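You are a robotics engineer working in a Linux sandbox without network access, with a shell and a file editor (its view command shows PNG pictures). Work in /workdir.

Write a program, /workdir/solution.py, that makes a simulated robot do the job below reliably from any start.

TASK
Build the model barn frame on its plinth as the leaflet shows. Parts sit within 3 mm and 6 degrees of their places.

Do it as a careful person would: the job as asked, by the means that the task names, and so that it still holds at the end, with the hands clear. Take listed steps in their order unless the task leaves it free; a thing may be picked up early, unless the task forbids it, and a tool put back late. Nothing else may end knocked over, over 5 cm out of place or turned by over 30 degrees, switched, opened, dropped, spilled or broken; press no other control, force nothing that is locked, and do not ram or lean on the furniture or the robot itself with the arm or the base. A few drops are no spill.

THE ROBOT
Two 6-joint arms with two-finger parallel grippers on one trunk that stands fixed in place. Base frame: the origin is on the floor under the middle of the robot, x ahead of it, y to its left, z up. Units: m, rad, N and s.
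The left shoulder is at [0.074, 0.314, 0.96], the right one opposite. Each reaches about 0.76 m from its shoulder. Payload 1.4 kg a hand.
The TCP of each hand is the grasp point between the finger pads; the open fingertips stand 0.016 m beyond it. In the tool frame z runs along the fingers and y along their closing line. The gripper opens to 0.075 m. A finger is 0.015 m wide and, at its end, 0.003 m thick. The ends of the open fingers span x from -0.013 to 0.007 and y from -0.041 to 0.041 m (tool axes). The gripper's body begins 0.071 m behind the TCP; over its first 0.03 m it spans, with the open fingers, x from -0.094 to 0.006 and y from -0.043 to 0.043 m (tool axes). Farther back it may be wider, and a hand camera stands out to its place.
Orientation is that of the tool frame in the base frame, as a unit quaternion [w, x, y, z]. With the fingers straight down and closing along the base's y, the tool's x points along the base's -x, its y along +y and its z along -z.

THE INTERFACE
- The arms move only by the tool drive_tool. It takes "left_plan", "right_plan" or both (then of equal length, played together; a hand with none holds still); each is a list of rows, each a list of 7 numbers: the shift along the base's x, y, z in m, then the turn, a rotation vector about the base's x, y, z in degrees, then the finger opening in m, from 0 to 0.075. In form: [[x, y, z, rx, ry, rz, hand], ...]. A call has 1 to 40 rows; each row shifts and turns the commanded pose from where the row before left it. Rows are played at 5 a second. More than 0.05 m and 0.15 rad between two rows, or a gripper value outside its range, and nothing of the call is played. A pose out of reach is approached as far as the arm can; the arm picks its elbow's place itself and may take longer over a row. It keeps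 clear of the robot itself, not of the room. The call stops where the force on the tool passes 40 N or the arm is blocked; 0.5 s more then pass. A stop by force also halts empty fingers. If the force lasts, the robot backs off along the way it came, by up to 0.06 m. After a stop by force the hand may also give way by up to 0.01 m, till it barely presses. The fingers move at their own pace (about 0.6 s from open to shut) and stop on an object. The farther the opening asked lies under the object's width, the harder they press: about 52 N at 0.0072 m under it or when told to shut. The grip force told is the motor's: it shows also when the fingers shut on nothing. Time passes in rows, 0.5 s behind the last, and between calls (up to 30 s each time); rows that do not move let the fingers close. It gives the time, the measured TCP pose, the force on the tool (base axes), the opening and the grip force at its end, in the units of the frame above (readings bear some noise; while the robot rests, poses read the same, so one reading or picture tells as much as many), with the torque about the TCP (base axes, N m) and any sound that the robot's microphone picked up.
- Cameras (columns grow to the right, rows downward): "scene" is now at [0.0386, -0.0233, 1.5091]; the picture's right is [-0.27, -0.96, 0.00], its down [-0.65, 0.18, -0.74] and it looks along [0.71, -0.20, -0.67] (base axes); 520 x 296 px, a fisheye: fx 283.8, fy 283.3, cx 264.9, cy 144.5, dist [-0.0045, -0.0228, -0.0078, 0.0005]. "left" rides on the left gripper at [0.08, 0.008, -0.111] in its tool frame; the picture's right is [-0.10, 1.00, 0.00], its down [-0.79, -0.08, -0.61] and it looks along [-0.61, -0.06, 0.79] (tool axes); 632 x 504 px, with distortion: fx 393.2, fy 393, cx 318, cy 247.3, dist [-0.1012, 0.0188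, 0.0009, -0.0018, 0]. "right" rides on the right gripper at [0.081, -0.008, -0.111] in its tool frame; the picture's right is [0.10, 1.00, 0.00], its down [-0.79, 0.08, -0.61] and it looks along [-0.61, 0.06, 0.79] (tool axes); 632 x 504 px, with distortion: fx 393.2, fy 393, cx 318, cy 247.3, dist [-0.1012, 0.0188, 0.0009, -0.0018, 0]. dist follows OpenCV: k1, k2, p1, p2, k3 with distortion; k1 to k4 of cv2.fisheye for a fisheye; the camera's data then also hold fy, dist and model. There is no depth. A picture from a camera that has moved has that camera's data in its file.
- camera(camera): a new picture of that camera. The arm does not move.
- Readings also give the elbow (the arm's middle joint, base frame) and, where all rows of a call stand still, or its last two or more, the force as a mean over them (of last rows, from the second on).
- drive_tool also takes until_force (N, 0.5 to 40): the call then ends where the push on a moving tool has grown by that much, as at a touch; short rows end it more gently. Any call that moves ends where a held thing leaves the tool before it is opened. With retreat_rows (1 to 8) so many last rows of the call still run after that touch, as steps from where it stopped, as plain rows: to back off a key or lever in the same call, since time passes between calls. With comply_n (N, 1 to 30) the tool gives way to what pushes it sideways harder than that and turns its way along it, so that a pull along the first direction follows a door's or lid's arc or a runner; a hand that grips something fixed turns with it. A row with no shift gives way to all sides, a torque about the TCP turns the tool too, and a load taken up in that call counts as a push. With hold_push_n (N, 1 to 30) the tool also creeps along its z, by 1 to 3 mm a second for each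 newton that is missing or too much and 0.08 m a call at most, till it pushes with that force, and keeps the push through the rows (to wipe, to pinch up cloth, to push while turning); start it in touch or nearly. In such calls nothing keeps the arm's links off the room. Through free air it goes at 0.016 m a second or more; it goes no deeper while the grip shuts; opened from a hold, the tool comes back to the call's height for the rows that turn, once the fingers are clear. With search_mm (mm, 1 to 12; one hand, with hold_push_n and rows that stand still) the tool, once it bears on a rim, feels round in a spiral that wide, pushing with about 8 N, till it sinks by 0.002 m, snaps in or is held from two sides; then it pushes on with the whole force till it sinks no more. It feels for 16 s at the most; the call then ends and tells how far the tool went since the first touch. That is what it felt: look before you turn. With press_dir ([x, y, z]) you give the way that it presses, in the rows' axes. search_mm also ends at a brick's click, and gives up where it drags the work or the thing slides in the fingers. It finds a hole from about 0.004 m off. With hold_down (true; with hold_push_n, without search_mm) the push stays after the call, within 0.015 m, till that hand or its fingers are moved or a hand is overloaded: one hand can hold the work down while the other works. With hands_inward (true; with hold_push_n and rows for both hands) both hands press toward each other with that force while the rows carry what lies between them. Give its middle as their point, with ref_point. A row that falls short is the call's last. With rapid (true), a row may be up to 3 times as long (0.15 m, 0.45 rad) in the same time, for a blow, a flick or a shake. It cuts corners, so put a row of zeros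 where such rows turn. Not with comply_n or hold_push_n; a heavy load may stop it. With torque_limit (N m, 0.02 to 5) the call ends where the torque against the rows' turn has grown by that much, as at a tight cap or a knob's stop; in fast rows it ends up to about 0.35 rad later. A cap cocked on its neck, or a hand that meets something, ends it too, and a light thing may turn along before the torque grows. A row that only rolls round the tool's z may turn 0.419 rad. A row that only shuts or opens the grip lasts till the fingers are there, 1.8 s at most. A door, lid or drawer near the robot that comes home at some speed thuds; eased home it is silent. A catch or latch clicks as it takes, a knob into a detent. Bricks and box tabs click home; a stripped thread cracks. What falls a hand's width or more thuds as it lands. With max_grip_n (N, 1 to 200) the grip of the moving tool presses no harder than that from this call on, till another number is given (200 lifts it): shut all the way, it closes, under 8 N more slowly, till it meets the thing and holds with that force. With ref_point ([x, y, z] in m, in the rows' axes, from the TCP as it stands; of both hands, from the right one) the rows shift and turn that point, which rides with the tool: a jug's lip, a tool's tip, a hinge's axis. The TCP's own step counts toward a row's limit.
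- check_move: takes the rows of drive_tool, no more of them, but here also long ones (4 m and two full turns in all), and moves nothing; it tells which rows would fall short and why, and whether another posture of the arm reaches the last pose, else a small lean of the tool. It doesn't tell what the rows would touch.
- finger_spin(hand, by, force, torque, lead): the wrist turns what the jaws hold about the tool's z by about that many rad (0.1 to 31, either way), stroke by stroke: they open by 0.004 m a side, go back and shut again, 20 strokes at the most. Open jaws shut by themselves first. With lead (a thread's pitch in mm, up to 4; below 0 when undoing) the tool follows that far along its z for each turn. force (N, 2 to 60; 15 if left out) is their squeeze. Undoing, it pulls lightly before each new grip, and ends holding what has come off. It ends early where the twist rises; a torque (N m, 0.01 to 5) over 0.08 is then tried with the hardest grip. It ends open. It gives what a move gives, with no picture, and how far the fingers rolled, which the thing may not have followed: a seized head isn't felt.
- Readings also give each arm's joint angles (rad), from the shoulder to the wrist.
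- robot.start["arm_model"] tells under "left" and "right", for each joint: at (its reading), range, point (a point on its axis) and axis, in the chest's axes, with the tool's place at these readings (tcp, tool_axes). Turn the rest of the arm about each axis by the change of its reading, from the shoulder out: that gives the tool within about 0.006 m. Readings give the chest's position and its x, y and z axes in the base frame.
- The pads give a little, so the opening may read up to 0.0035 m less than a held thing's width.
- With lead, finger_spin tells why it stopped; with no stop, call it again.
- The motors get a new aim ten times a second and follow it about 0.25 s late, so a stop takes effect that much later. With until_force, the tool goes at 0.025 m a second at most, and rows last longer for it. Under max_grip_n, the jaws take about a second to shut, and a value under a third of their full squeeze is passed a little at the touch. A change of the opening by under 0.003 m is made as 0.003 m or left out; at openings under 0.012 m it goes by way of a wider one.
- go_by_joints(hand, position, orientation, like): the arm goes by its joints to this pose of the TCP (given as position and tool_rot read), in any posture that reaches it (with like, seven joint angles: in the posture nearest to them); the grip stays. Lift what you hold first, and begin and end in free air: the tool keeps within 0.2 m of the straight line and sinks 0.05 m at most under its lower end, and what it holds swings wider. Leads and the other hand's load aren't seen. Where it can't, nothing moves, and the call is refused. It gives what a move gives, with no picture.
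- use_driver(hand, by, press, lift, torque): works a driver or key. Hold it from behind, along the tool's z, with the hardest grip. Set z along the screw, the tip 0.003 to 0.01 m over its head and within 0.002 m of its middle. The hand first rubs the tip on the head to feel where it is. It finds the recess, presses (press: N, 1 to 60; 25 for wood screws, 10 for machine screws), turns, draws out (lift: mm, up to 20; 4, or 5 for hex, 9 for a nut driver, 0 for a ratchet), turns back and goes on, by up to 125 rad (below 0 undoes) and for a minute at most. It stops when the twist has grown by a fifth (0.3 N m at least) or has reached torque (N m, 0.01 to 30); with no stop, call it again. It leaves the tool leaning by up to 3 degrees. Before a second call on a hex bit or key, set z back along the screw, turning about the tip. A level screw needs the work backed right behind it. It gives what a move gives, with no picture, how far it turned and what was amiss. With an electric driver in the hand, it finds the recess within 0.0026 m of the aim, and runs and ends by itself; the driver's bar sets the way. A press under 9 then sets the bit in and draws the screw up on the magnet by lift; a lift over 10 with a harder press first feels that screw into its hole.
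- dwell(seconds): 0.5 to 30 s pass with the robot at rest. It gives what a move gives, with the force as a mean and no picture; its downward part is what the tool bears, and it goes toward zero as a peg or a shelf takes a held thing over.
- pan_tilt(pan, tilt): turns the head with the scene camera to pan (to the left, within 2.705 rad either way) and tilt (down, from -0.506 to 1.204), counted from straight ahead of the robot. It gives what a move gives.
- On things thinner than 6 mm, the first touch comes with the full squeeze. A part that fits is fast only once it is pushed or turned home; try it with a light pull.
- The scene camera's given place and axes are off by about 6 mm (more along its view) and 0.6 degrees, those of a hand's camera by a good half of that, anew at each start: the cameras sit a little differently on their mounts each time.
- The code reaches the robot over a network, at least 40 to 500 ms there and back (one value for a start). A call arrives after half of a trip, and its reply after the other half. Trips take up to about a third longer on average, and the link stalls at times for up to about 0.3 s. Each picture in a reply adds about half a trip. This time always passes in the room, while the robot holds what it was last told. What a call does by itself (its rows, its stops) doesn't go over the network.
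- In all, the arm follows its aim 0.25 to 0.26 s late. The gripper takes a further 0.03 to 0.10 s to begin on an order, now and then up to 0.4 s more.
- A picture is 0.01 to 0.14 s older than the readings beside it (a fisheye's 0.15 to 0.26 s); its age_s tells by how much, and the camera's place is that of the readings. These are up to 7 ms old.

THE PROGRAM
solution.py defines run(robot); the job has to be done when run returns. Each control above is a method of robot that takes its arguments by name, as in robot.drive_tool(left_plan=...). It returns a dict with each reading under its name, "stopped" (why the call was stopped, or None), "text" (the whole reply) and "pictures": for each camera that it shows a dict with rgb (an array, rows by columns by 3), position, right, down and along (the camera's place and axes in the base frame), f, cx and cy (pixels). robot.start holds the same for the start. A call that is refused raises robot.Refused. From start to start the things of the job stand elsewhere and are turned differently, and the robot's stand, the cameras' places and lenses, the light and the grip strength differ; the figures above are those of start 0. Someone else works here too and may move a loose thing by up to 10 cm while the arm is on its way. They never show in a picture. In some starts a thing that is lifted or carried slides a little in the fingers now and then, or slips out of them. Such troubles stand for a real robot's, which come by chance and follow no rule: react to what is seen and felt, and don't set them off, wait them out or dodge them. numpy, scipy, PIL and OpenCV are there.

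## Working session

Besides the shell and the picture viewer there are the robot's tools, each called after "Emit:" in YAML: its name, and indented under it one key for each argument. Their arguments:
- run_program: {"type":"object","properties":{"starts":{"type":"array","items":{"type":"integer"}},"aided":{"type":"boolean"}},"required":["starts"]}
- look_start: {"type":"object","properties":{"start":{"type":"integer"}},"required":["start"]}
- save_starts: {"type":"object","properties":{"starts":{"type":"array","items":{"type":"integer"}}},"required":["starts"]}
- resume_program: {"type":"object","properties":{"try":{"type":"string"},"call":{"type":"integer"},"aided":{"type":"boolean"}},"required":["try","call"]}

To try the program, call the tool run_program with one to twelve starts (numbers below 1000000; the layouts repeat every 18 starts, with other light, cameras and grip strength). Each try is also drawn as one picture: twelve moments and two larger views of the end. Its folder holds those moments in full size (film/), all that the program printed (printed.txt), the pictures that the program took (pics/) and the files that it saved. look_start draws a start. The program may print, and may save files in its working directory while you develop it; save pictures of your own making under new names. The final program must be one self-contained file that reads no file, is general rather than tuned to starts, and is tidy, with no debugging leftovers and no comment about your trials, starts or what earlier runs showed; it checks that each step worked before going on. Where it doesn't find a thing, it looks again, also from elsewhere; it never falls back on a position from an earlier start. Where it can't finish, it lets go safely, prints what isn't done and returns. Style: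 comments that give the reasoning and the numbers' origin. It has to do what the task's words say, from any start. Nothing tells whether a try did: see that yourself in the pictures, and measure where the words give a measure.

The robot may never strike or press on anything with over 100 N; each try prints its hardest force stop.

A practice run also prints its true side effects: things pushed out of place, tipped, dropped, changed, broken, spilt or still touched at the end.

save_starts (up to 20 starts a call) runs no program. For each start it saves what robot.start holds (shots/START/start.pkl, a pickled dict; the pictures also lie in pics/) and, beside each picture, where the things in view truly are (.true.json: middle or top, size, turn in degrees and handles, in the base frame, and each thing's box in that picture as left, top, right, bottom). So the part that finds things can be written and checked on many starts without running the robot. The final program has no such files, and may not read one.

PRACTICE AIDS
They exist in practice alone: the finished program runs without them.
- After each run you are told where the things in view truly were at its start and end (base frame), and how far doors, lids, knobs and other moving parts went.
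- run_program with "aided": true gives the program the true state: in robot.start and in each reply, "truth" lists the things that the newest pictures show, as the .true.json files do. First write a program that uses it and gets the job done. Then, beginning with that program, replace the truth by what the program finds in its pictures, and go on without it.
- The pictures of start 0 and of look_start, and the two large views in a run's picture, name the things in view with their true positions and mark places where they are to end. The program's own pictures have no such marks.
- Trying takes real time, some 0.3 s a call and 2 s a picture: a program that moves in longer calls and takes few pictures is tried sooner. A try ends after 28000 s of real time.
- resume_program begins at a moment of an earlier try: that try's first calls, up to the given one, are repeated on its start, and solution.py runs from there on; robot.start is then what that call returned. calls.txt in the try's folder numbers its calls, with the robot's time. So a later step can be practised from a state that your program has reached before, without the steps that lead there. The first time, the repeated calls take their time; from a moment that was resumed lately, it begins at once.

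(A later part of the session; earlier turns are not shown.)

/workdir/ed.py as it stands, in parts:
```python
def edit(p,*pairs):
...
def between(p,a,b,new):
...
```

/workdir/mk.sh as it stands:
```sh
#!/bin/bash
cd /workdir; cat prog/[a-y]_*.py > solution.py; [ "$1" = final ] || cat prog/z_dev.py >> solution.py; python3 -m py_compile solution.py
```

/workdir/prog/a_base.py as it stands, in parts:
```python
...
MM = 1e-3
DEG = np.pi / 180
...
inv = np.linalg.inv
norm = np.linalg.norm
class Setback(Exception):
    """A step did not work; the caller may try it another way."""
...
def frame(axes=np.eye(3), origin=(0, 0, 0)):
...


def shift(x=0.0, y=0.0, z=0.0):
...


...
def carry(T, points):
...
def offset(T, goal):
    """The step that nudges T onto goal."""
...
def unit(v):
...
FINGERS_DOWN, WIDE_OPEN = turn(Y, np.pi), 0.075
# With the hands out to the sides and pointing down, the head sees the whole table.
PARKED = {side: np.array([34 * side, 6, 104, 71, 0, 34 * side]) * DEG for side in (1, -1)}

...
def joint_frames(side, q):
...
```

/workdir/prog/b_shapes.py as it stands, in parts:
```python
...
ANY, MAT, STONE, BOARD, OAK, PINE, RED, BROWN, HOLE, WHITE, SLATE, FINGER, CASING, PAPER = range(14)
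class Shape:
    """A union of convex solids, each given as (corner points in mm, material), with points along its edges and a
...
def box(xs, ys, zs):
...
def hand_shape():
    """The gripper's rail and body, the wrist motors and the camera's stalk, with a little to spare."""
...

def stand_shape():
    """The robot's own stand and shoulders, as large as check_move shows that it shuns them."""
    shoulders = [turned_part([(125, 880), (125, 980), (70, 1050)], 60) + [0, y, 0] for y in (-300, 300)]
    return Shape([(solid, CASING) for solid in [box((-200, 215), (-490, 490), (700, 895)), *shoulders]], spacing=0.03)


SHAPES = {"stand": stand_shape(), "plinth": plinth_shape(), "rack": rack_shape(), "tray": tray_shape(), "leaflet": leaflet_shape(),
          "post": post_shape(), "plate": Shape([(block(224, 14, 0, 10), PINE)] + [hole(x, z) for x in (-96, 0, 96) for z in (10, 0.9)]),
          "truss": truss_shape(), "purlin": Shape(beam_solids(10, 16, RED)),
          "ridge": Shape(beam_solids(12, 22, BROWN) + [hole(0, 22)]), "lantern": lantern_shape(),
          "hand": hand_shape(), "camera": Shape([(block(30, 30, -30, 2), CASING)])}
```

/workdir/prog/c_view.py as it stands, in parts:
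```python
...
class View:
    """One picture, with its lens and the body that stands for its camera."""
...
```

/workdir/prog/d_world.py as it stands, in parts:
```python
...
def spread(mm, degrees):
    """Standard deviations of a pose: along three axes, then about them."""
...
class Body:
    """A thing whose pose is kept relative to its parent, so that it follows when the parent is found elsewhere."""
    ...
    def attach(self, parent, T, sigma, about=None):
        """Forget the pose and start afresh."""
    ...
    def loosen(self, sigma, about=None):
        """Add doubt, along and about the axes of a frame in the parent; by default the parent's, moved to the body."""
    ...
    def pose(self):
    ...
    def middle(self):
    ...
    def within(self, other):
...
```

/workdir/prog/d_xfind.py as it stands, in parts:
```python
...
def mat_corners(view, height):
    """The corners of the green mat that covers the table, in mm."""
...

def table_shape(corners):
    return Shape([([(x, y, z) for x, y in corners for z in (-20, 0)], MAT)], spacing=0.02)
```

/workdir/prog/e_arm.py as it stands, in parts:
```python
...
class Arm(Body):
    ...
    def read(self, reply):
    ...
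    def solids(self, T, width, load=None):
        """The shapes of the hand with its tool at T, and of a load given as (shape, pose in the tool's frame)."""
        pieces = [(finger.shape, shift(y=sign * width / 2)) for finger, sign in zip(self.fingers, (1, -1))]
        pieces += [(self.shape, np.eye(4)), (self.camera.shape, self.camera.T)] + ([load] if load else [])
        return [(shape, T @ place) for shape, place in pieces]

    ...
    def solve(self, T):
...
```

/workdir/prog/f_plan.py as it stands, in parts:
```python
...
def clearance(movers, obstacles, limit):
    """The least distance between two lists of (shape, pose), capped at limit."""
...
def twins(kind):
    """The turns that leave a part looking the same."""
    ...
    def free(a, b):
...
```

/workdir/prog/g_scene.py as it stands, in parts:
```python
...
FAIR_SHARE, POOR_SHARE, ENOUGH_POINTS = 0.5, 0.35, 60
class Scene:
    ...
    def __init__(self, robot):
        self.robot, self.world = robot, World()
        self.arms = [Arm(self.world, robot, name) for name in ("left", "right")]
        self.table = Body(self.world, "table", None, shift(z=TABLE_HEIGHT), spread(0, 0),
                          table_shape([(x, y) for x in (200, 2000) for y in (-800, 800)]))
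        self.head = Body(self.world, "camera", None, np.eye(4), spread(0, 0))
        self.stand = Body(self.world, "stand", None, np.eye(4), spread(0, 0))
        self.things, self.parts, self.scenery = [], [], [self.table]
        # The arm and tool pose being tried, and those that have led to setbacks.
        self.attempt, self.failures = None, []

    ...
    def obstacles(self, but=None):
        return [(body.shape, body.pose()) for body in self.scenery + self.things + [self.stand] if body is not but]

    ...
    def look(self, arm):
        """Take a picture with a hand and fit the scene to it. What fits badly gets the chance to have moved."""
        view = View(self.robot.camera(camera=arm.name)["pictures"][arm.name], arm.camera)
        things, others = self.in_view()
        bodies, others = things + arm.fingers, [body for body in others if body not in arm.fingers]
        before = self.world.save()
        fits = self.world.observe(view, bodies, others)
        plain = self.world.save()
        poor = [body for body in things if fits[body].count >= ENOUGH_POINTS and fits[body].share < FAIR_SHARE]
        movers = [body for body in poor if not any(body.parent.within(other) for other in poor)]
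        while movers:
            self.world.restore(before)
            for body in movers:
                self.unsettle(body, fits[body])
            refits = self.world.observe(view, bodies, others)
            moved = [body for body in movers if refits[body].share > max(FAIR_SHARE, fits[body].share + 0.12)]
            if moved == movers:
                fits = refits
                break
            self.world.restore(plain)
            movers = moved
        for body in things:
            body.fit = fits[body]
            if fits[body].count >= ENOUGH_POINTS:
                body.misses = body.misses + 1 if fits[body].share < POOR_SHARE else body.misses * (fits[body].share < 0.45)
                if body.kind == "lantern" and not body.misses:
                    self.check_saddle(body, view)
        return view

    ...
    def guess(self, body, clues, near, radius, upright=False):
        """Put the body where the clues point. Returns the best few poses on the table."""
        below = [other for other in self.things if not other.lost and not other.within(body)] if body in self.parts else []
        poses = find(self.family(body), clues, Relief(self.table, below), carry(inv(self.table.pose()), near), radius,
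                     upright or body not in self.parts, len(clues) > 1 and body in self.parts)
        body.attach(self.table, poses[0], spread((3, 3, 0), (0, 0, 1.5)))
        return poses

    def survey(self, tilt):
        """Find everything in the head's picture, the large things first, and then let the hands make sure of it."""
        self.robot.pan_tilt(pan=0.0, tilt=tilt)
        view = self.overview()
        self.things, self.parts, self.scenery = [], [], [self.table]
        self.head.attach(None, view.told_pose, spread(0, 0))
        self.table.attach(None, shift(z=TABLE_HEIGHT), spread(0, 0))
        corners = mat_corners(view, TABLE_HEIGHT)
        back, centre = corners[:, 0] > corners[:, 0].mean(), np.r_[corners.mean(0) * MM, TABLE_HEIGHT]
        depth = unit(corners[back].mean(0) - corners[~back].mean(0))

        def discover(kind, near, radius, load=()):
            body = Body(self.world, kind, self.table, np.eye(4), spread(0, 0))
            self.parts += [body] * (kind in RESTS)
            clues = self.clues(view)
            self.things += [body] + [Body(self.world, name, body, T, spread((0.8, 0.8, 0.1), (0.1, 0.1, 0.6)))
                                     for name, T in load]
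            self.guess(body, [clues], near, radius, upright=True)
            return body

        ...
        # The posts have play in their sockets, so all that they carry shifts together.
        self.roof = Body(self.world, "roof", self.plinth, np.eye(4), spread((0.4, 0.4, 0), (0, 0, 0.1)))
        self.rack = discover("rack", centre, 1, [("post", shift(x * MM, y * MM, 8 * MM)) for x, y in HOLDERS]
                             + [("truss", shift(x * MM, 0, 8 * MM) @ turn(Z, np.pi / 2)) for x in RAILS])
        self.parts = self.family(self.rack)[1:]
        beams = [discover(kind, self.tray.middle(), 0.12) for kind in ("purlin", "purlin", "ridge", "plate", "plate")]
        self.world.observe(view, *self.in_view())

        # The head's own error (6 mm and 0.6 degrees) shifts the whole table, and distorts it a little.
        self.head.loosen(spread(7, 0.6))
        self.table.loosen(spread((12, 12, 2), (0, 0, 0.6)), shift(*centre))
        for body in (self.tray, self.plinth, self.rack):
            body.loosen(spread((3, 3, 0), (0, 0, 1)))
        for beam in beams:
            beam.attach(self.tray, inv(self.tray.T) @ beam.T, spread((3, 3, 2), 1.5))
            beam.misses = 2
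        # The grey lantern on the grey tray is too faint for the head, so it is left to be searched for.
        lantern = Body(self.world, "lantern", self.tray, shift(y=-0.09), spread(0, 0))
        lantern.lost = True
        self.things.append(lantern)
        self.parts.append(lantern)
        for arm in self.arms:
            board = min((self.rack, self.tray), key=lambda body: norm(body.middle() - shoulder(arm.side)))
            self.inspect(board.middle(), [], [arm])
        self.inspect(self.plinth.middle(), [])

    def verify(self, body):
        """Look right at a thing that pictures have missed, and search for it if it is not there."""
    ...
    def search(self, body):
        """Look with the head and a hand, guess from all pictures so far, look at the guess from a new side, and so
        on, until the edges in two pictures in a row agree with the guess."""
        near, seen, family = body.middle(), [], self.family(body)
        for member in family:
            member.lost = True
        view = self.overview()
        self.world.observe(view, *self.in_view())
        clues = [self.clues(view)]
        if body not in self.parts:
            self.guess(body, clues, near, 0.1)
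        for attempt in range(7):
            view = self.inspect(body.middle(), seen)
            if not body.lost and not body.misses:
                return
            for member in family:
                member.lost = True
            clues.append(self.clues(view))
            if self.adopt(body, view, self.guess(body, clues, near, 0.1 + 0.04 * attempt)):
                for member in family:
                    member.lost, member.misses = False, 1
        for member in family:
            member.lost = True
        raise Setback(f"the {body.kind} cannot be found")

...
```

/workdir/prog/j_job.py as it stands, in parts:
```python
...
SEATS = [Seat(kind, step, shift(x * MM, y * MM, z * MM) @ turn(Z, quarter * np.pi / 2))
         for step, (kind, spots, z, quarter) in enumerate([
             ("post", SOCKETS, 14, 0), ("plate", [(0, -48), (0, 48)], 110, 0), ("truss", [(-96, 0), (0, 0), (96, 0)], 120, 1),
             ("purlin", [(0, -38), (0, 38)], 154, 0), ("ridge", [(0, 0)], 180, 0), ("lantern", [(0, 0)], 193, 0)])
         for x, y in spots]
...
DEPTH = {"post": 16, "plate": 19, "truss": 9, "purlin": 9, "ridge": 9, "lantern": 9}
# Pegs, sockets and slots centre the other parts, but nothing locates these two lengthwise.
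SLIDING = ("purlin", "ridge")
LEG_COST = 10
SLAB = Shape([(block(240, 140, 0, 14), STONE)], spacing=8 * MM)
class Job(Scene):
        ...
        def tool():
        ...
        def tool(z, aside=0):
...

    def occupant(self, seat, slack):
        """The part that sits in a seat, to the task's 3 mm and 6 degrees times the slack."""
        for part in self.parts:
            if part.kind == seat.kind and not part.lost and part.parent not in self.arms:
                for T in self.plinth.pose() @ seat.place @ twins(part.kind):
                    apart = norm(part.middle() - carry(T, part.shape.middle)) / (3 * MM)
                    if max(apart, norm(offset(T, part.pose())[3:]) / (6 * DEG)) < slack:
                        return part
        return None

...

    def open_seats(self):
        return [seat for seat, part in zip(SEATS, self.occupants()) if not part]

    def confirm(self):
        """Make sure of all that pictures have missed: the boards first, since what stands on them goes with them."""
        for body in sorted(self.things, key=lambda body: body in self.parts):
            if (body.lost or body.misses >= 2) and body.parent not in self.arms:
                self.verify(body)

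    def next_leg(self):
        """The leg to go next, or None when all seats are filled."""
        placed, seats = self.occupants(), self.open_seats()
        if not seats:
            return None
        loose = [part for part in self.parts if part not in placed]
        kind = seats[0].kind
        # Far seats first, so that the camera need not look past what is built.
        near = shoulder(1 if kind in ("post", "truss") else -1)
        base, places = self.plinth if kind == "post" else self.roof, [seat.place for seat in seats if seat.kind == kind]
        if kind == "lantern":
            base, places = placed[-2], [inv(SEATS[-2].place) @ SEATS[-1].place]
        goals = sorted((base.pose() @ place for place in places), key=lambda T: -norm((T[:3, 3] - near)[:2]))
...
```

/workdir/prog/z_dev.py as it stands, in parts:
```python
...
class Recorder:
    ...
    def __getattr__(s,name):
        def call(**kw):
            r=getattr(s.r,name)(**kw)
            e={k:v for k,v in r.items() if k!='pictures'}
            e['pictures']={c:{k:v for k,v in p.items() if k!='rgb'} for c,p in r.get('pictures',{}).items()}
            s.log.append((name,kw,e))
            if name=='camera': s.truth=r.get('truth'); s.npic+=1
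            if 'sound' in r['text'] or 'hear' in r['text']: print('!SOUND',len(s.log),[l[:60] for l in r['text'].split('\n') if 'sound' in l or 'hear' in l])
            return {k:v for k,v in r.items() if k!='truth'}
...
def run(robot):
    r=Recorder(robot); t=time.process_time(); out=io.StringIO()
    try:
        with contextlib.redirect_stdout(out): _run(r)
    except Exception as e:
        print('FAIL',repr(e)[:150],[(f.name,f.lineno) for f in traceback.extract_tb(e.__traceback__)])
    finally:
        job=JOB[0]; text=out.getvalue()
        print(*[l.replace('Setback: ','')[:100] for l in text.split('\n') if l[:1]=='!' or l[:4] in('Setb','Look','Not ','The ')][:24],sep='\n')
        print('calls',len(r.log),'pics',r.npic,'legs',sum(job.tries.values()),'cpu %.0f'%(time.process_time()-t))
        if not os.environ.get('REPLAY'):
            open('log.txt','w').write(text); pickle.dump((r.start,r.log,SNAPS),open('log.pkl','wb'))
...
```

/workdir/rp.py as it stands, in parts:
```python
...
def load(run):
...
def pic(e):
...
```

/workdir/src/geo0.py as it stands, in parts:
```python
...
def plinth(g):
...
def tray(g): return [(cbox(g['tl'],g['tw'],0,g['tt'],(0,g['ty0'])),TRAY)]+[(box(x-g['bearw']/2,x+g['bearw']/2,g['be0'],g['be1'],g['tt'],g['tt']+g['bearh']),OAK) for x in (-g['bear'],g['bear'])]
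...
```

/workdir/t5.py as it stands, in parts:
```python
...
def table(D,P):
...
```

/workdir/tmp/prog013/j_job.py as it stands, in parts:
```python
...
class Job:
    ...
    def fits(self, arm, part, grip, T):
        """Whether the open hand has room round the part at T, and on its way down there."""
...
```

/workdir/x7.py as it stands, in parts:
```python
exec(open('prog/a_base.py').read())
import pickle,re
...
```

View /workdir/tmp/a.png

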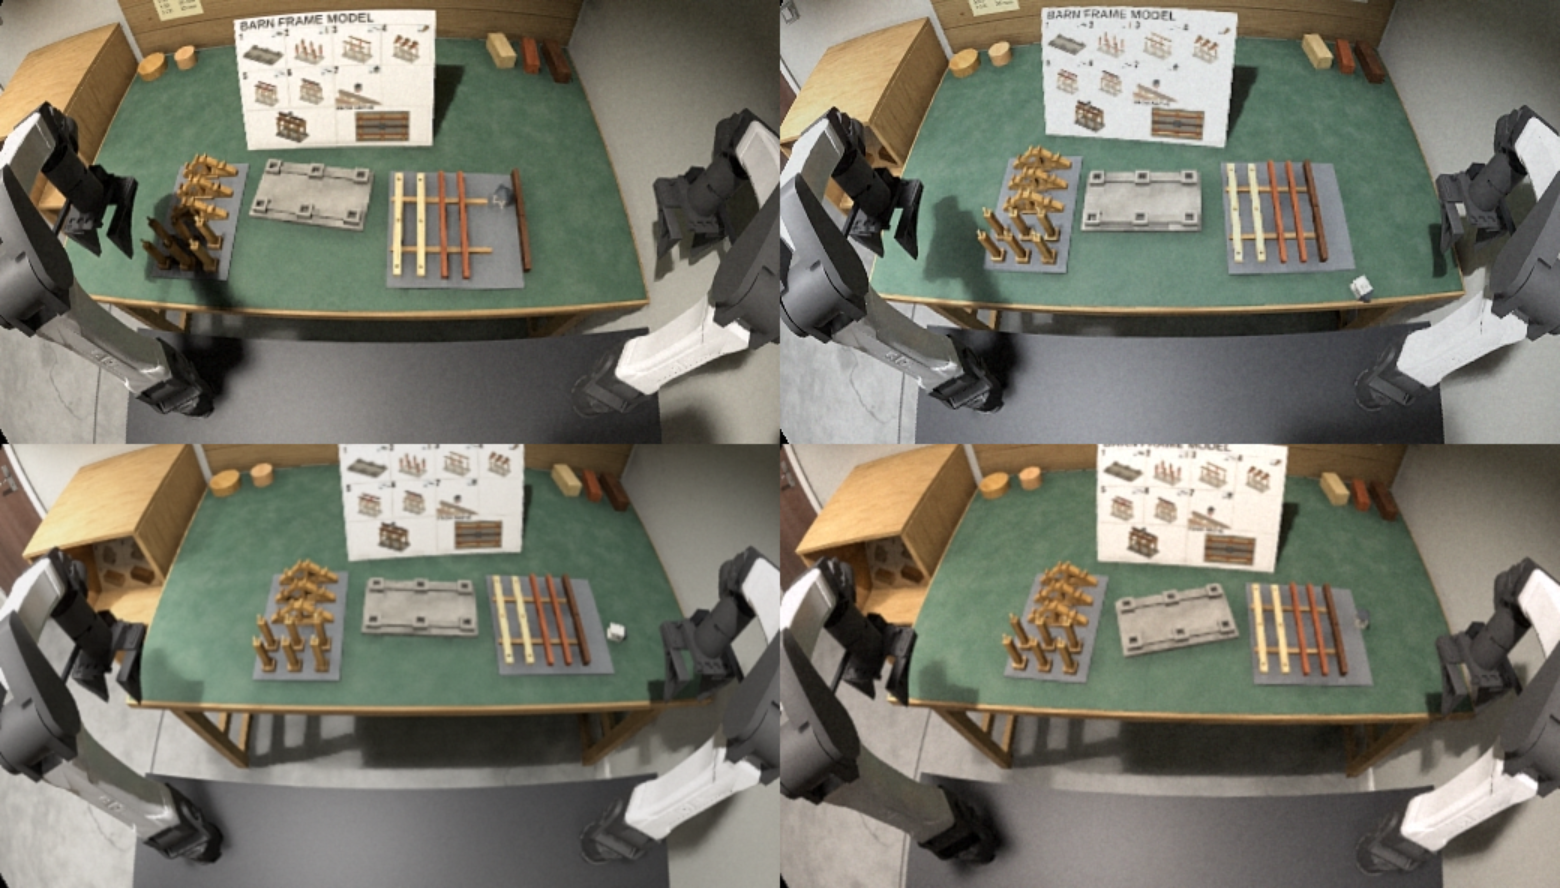

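```bash
cd /workdir; grep -A40 'LEG ridge' runs/019_start8/log.txt | cut -c1-200; for s in 23 7 10 12 13; do tail -3 runs/019_start$s/log.txt | head -2 | cut -c1-150; done
```

```text
LEG ridge right cost 12.0 pitch 30 open 16/16 to [334.8  94.3 920. ] yaw 92 up [ 0. -0.  1.]  (0.0s)
381 r  reach d[0.9 0.8 1.2] err[ 0.4  3.4 66.3][-0.  -0.2  0.4] ridge:136/0.79 low 
384 r  reach d[-0.4 -0.3  0.3] err[ 0.4  3.1 27.3][-0.4 -0.4  0.3] ridge:151/0.82 low 
387 r  reach d[-0.1  0.4  0.4] err[-0.5 -0.3 25.9][ 0.4  0.2 -0.2] ridge:154/0.78 low 
389 r  reach d[-1.   0.4 -0.2] err[-0.8 -0.6 -0.1][ 0.3  0.3 -0. ] ridge:159/0.87 low 
392 r  pick  d[-0.2  1.3 -0.2] slip[0.3 0.1 0.4][0.3 0.  0.2] ridge:116/0.88 low 
395 r  put   d[-0.  -0.8  0.1] err[ 2.1 -1.6 44.6][ 0.1 -0.5  0.1] slip[-0.  -0.   0.1][ 0.1 -0.  -0.1] ridge:115/0.75 low 
398 r  put   d[-0.4  0.7  0.4] err[ 0.2 -0.3 14.5][ 0.  -0.  -0.2] slip[-0.  -0.   0.1][ 0. -0. -0.] ridge:114/0.77 low 
400 rP put   d[ 0.4  0.  -0. ] err[-0.2 -1.   0.2][ 0.4 -0.1 -0. ] roof[ 0.7 -0.   0. ] slip[-0.  -0.1  0.1][ 0.1 -0.  -0.1] ridge:119/0.70 low 
404 r  put   d[ 0.2 -0.4 -0.1] err[ 0.1 -0.4 14.6][-0.1 -0.1 -0.3] slip[-0. -0.  0.][ 0. -0. -0.] ridge:115/0.76 low 
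407 r  put   d[-0.6  0.6  0.3] err[ 0.4  1.3 15.2][0.2 0.  0.2] slip[-0. -0.  0.][ 0. -0. -0.] ridge:117/0.77 low 
409 rP put   d[-0.6  0.5  0.1] err[ 0.  -1.2 -0.2][ 0.2 -0.6  0. ] roof[ 0.8 -0.9  0. ] slip[ 0.1 -0.  -0. ][ 0.1 -0.1 -0.1] ridge:116/0.71 low 
412 r  put   d[-0.4 -0.1 -0.6] SET[-1.3  0.1 -0.3][-0.1 -0.   0. ] ridge:132/0.78 low 
414 r  inspe d[0.  0.4 0.4] purlin@1.0(25) purlin@-0.3(0) ridge@-1.3(37) low 
417 l  inspe d[0.4 1.5 0.9] purlin@1.0(6) purlin@-0.3(16) ridge@-1.3(33) low 
LEG lantern right cost 12.3 pitch 30 open 16/16 to [334.9  92.6 932.9] yaw 92 up [-0. -0.  1.]  (0.0s)
420 r  reach d[ 0.1  0.  -0.2] err[ 2.2  0.9 68.8][ 0.4  0.1 -0.1] lantern:222/0.75 low 
423 r  reach d[-0.3  0.6 -0.2] err[ 0.4 -0.1 29.1][-0.2  0.1  0.2] lantern:237/0.66 low 
425 r  reach d[-0.3 -0.   0.1] err[-0.7 -0.6  1.4][-0.3  0.2  0.1] lantern:236/0.63 low 
428 r  pick  d[1.4 1.3 0. ] slip[0.3 0.2 0. ][-0.2  0.1  0.1] lantern:216/0.66 low 
431 r  put   d[-1.  -0.2 -0.6] err[-2.  -2.1 44.2][-0.1  0.3  0. ] slip[-0.   0.   0.1][-0.   0.2 -0. ] lantern:214/0.71 low 
434 r  put   d[ 0.4 -0.2  1.2] err[-0.2  0.2 16.1][ 0.3 -0.2 -0.1] slip[0. 0. 0.][-0.   0.1  0. ] lantern:213/0.71 low 
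436 rP put   d[-0.4  1.   0.7] err[-0.3 -0.6  0.5][ 0.5 -0.2 -0.1] roof[ 0.5 -0.2 -0.1] slip[ 0.  -0.   0.1][0.1 0.2 0.1] lantern:210/0.72 low 
439 r  put   d[-0.  -0.3 -0.3] SET[-0.4  0.3 -0.1][ 0.4  0.1 -0.1] lantern:230/0.71 low 
441 r  inspe d[ 0.4 -0.6  1. ] purlin@1.0(7) purlin@-0.3(14) ridge@-1.4(24) low 
444 l  inspe d[0.2 0.9 0.1] purlin@1.0(13) purlin@-0.3(15) ridge@-1.4(34) low 
The frame is built.
468 r  inspe d[-0.2 -0.   0. ] purlin@-1.0(13) purlin@-1.0(9) ridge@0.5(34) low 
471 l  inspe d[-0.2 -0.3  0.8] purlin@-1.0(5) purlin@-1.0(15) ridge@0.4(26) low 
438 r  inspe d[-0.4  0.6  0.4] purlin@-2.0(13) purlin@-0.6(13) ridge@0.3(20) low 
441 l  inspe d[0.5 0.5 0.8] purlin@-0.9(14) purlin@-0.6(14) ridge@0.3(32) low 
449 r  inspe d[-0.7  0.4  0.5] purlin@0.2(7) purlin@0.9(10) ridge@-0.7(18) low 
452 l  inspe d[-0.2  1.   0.7] purlin@0.2(26) purlin@0.9(6) ridge@-0.7(48) low 
499 r  inspe d[-0.5  0.3  0.4] purlin@-0.1(16) purlin@0.7(10) ridge@-0.3(35) low post:52/0.44
502 l  inspe d[ 0.3 -1.   1.4] purlin@-0.1(19) purlin@0.7(9) ridge@-0.3(31) low 
506 r  inspe d[ 0.7 -0.1  0.7] purlin@-0.0(3) purlin@0.6(16) ridge@-0.0(24) low 
509 l  inspe d[0.9 0.5 0.4] purlin@-0.0(11) purlin@0.7(7) ridge@0.0(20) low 
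```

```bash
cd /workdir; cat ed.py; cat dv.py | head -30; cat > tmp/e.py <<'E'
exec(open('ed.py').read())
edit('a_base.py',('''# With the hands out to the sides and pointing down, the head sees the whole table.
PARKED = {side: np.array([34 * side, 6, 104, 71, 0, 34 * side]) * DEG for side in (1, -1)}''',
'''# Folded out to the sides, the arms leave the head a view of the whole table, and stay clear of the walls.
PARKED = {side: np.array([34 * side, -12, 112, 78, 0, 34 * side]) * DEG for side in (1, -1)}'''))
edit('b_shapes.py',('''def stand_shape():''','''def forearm_shape():
    """In the elbow's frame. It touches a wall that comes within 45 mm of the joint at its end."""
    return Shape([(box((-105, 40), (-45, 45), (-40, 290)), CASING)], spacing=0.02)


def stand_shape():'''),
('''"hand": hand_shape(), "camera"''','''"hand": hand_shape(), "forearm": forearm_shape(), "camera"'''))
edit('e_arm.py',('''        """The shapes of the hand with its tool at T, and of a load given as (shape, pose in the tool's frame)."""''',
'''        """The shapes of forearm and hand with the tool at T, and of a load given as (shape, pose in the tool's frame)."""'''),
('''        return [(shape, T @ place) for shape, place in pieces]''',
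'''        elbow = self.parent.T @ joint_frames(self.side, self.solve(T)[0])[2]
        return [(shape, T @ place) for shape, place in pieces] + [(SHAPES["forearm"], elbow)]'''))
edit('d_xfind.py',('''def table_shape(corners):''','''def walls_shape(corners):
    """A wall and a cabinet stand at the table's ends. They are put 15 mm nearer, for the error in the corners."""
    ends = np.split(corners[np.argsort(corners[:, Y])], 2)
    return Shape([([(x, y + side * out, z) for x, y in end + [[-400], [400]] * unit(end[1] - end[0]) for out in (-15, 100)
                    for z in (0, 700)], CASING) for side, end in zip((-1, 1), ends)], spacing=0.1)


def table_shape(corners):'''))
edit('g_scene.py',('''        self.stand = Body(self.world, "stand", None, np.eye(4), spread(0, 0))
        self.things, self.parts, self.scenery = [], [], [self.table]
''','''        # Things are matched to the pictures, the scenery only hides them, and the bounds only have to be avoided.
        # Seated parts are held by pegs or sockets, and cannot shift a little.
        self.things, self.parts, self.seated, self.scenery = [], [], [], [self.table]
        self.bounds = [Body(self.world, "stand", None, np.eye(4), spread(0, 0))]
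'''),
('''self.scenery + self.things + [self.stand] if''','''self.scenery + self.things + self.bounds if'''),
('''        poor = [body for body in things if fits[body].count >= ENOUGH_POINTS and fits[body].share < FAIR_SHARE]
''','''        poor = [body for body in things
                if fits[body].count >= ENOUGH_POINTS and fits[body].share < FAIR_SHARE and body not in self.seated]
'''),
('''        below = [other for other in self.things if not other.lost and not other.within(body)] if body in self.parts else []
''','''        below = [other for other in self.things + self.scenery[1:]
                 if body in self.parts and not other.lost and not other.within(body)]
'''),
('''        depth = unit(corners[back].mean(0) - corners[~back].mean(0))
''','''        depth = unit(corners[back].mean(0) - corners[~back].mean(0))
        self.bounds[1:] = [Body(self.world, "walls", self.table, np.eye(4), spread(0, 0), walls_shape(corners))]
'''),
('''        # The head's own error (6 mm and 0.6 degrees) shifts the whole table, and distorts it a little.
        self.head.loosen(spread(7, 0.6))
        self.table.loosen(spread((12, 12, 2), (0, 0, 0.6)), shift(*centre))
        for body in (self.tray, self.plinth, self.rack):
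            body.loosen(spread((3, 3, 0), (0, 0, 1)))
        for beam in beams:
            beam.attach(self.tray, inv(self.tray.T) @ beam.T, spread((3, 3, 2), 1.5))
            beam.misses = 2
        # The grey lantern on the grey tray is too faint for the head, so it is left to be searched for.
        lantern = Body(self.world, "lantern", self.tray, shift(y=-0.09), spread(0, 0))
''','''        # The head's own error (6 mm and 0.6 degrees) shifts the whole table, and distorts it a little. The beams look
        # too much alike to be matched one by one, so they and their tray form a group that is shifted as a whole.
        self.head.loosen(spread(7, 0.6))
        self.table.loosen(spread((12, 12, 2), (0, 0, 1)), shift(*centre))
        group = Body(self.world, "group", self.table, self.tray.T, spread(0, 0))
        self.tray.attach(group, np.eye(4), spread(0, 0))
        for body in (group, self.tray, self.plinth, self.rack):
            body.loosen(spread((4, 4, 0), (0, 0, 1)))
        for beam in beams:
            beam.attach(group, inv(group.T) @ beam.T, spread((3, 3, 2), 1.5))
            beam.misses = 2
        # The grey lantern on the grey tray is too faint for the head, so it is left to be searched for.
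        lantern = Body(self.world, "lantern", group, shift(y=-0.09), spread(0, 0))
'''),
('''        for member in family:
            member.lost = True
        raise Setback(f"the {body.kind} cannot be found")
''','''        for member in family:
            member.lost = True
        # The job needs no better place of a board than the last guess; what lay on it is searched for by itself.
        if body in (self.tray, self.rack):
            self.things.remove(body)
            self.scenery.append(body)
            body.lost = False
        raise Setback(f"the {body.kind} cannot be found")
'''))
edit('j_job.py',('''# Pegs, sockets and slots centre the other parts, but nothing locates these two lengthwise.
SLIDING = ("purlin", "ridge")
''','''# Pegs, sockets and slots centre the other parts, but nothing locates these two lengthwise. Of the 3 mm allowed, 1 is
# kept for the pictures' error, and the ridge leaves another 0.6 for the play of the lantern that it carries.
SLIDING = {"purlin": 2 * MM, "ridge": 1.4 * MM}
'''))
between('j_job.py','    def occupant(self','    def open_seats','''    def occupant(self, seat, strict):
        """The part that sits in a seat: strictly, well within the task's 3 mm and 6 degrees, or else within twice that.
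        The limit for sliding beams widens with every try, so that they are not laid anew for ever."""
        for part in self.parts:
            if part.kind == seat.kind and not part.lost and part.parent not in self.arms:
                for T in self.plinth.pose() @ seat.place @ twins(part.kind):
                    apart = (part.middle() - carry(T, part.shape.middle)) @ T[:3, :3]
                    share = max(norm(apart) / (3 * MM), norm(offset(T, part.pose())[3:]) / (6 * DEG))
                    along = abs(apart[X]) - 0.3 * MM * (self.tries[part] - 1)
                    if share < 0.9 and along < SLIDING.get(part.kind, 1) or share < 2 and not strict:
                        return part
        return None

    def occupants(self):
        """Seat by seat. A part that bears well seated parts cannot be far off, whatever the pictures make of it."""
        found, top = [], 0
        for seat in SEATS[::-1]:
            found.insert(0, self.occupant(seat, seat.step >= top))
            top = max(top, seat.step * bool(found[0]))
        return found

''')
between('j_job.py','    def confirm(self','    def next_leg','''    def confirm(self):
        """Make sure of all that pictures have missed: the boards first, since what stands on them goes with them.
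        Deep in the frame's shadow pictures may miss a part that is proved by what it bears."""
        for body in sorted(self.things, key=lambda body: body in self.parts):
            steps = {part: seat.step for seat, part in zip(SEATS, self.occupants()) if part}
            proved = any(step > steps.get(body, np.inf) and not part.misses for part, step in steps.items())
            if (body.lost or body.misses >= 2) and not proved and body.parent not in self.arms:
                self.verify(body)

''')
edit('j_job.py',('''        placed, seats = self.occupants(), self.open_seats()
''','''        placed, seats = self.occupants(), self.open_seats()
        self.seated = [part for part in placed if part and part.kind not in SLIDING]
'''))
E
python3 tmp/e.py; ./mk.sh; grep -n "self.stand\|\.stand\b" prog/*.py
```

```text
def edit(p,*pairs):
    p='/workdir/prog/'+p; s=open(p).read()
    for a,b in pairs:
        assert s.count(a)==1,(p,a,s.count(a))
        s=s.replace(a,b)
    open(p,'w').write(s)
def between(p,a,b,new):
    p='/workdir/prog/'+p; s=open(p).read(); i=s.index(a); j=s.index(b,i) if b else len(s)
    open(p,'w').write(s[:i]+new+s[j:])
import os
os.environ['OMP_NUM_THREADS']=os.environ['OPENBLAS_NUM_THREADS']='1'
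import glob,pickle,json,time,sys,types
exec(''.join(open(f).read() for f in sorted(glob.glob('/workdir/prog/[a-y]_*.py'))))
np.set_printoptions(suppress=True,linewidth=170,precision=2)
def draw(view,edges,sc=2,gam=.7,crop=None,flip=True):
    im=cv2.resize(((view.rgb[...,::-1]/255.)**gam*255).astype(np.uint8),None,fx=sc,fy=sc,interpolation=cv2.INTER_CUBIC)
    if edges is not None and len(edges.owner):
        w=edges.measure(.8)[1]
        for p,k in zip(view.pixels(edges.points()),w):
            x,y=np.round((p+.5)*sc-.5).astype(int); im[max(y-1,0):y+1,max(x-1,0):x+1]=(255,80,0) if k>.3 else (0,0,255)
    if not view.fisheye and flip: im=im[::-1,::-1]
    if crop is not None: im=im[int(crop[1]*sc):int(crop[3]*sc),int(crop[0]*sc):int(crop[2]*sc)]
    return np.ascontiguousarray(im)
def sheet(ims,cols,f='tmp/a.png',width=1900):
    H=max(i.shape[0] for i in ims); W=max(i.shape[1] for i in ims); ims=[np.pad(i,((0,H-i.shape[0]),(0,W-i.shape[1]),(0,0))) for i in ims]
    while len(ims)%cols: ims.append(ims[0]*0)
    im=np.vstack([np.hstack(ims[i:i+cols]) for i in range(0,len(ims),cols)]); k=min(1,width/im.shape[1],2000/im.shape[0])
    cv2.imwrite(f,cv2.resize(im,None,fx=k,fy=k,interpolation=cv2.INTER_AREA))
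```

```bash
cd /workdir; cat > tmp/e.py <<'E'
exec(open('ed.py').read())
edit('a_base.py',('''[34 * side, -12, 112, 78, 0, 34 * side]''','''[32 * side, -12, 112, 78, 0, 32 * side]'''))
edit('b_shapes.py',('''    return Shape([(box((-105, 40), (-45, 45), (-40, 290)), CASING)], spacing=0.02)''',
'''    ball = 48 * unit(box(*[(-1, 0, 1)] * 3))
    return Shape([(np.vstack([ball, ball + [-60, 0, 245]]), CASING)], spacing=0.02)'''))
E
python3 tmp/e.py; ./mk.sh; cat > y3.py <<'E'
exec(open('rp.py').read())
for r in sys.argv[1:]:
    st,L=load(r); e=[e for n,kw,e in L if n=='camera' and 'scene' in e['pictures']][0]
    class R: start=st
    j=Job(R()); v=View(pic(e)['scene'],j.head); j.head.T=v.told_pose
    W=[(walls_shape(mat_corners(v,.74)),j.table.pose())]; S=[(SHAPES['stand'],np.eye(4))]
    for a in j.arms:
        T=a.tool(PARKED[a.side]); s=a.solids(T,.075); print(r,a.name,T[:3,3],'wall %.0f stand %.0f start %.0f %.0f'%(clearance(s,W,.2)*1e3,clearance(s,S,.2)*1e3,clearance(a.solids(a.pose(),.075),W,.2)*1e3,clearance(a.solids(a.pose(),.075),S,.2)*1e3),a.solve(T)[1])
    if '13' in r:
        a=j.arms[1]; a.read(L[454][2]); print(clearance(a.solids(a.pose(),.075),W,.2))
t=time.time()
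for _ in range(100): a.solids(T,.075)
print((time.time()-t)*10,'ms')
E
python3 y3.py runs/015_start16 runs/019_start13 runs/017_start6
```

```text
runs/015_start16 left [0.2 0.4 1. ] wall 200 stand 31 start 200 46 0.17464318344442264
runs/015_start16 right [ 0.2 -0.4  1. ] wall 14 stand 31 start 49 85 0.17464318344442264
runs/019_start13 left [0.2 0.4 1. ] wall 200 stand 31 start 200 83 0.17464318344442264
runs/019_start13 right [ 0.2 -0.4  1. ] wall 133 stand 31 start 200 75 0.17464318344442264
-0.041448256794405
runs/017_start6 left [0.2 0.4 1. ] wall 116 stand 31 start 90 76 0.17464318344442264
runs/017_start6 right [ 0.2 -0.4  1. ] wall 200 stand 31 start 179 81 0.17464318344442264
0.08794069290161133 ms
```

```bash
cd /workdir; cat > tmp/e.py <<'E'
exec(open('ed.py').read())
between('d_xfind.py','def walls_shape','def table_shape','''def walls_shape(corners):
    """A wall and a cabinet stand at the table's ends. They are put 15 mm nearer for the error in the corners, but not
    nearer than the 490 mm that the parked arms prove to be free."""
    ends = np.split(corners[np.argsort(corners[:, Y])], 2)
    return Shape([([(x, side * (max(side * y - 15, 490) + out), z) for out in (0, 100) for z in (0, 700)
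                    for x, y in end + [[-400], [400]] * unit(end[1] - end[0])], CASING)
                  for side, end in zip((-1, 1), ends)], spacing=0.1)


''')
E
python3 tmp/e.py; ./mk.sh; python3 y3.py runs/015_start16
python3 - <<'E'
import re
s=open('/workdir/prog/z_dev.py').read()
s=s.replace("""            if 'sound' in r['text']""","""            if 'leant' in r['text']: print('!LEANT',len(s.log),[l[:70] for l in r['text'].split('\\n') if 'leant' in l])
            if 'sound' in r['text']""")
s=s.replace("""print(*[l.replace('Setback: ','')[:100] for l in text.split('\\n') if l[:1]=='!' or l[:4] in('Setb','Look','Not ','The ')][:24],sep='\\n')""","""lines=[l.replace('Setback: ','')[:100] for l in text.split('\\n') if l[:1]=='!' or l[:4] in('Setb','Look','Not ','The ')]
        print(*(lines if len(lines)<12 else lines[:9]+['...%d'%len(lines)]+lines[-2:]),sep='\\n')""")
open('/workdir/prog/z_dev.py','w').write(s)
E
./mk.sh
```

```text
runs/015_start16 left [0.2 0.4 1. ] wall 200 stand 31 start 200 46 0.17464318344442264
runs/015_start16 right [ 0.2 -0.4  1. ] wall 14 stand 31 start 49 85 0.17464318344442264
0.08379697799682617 ms
```

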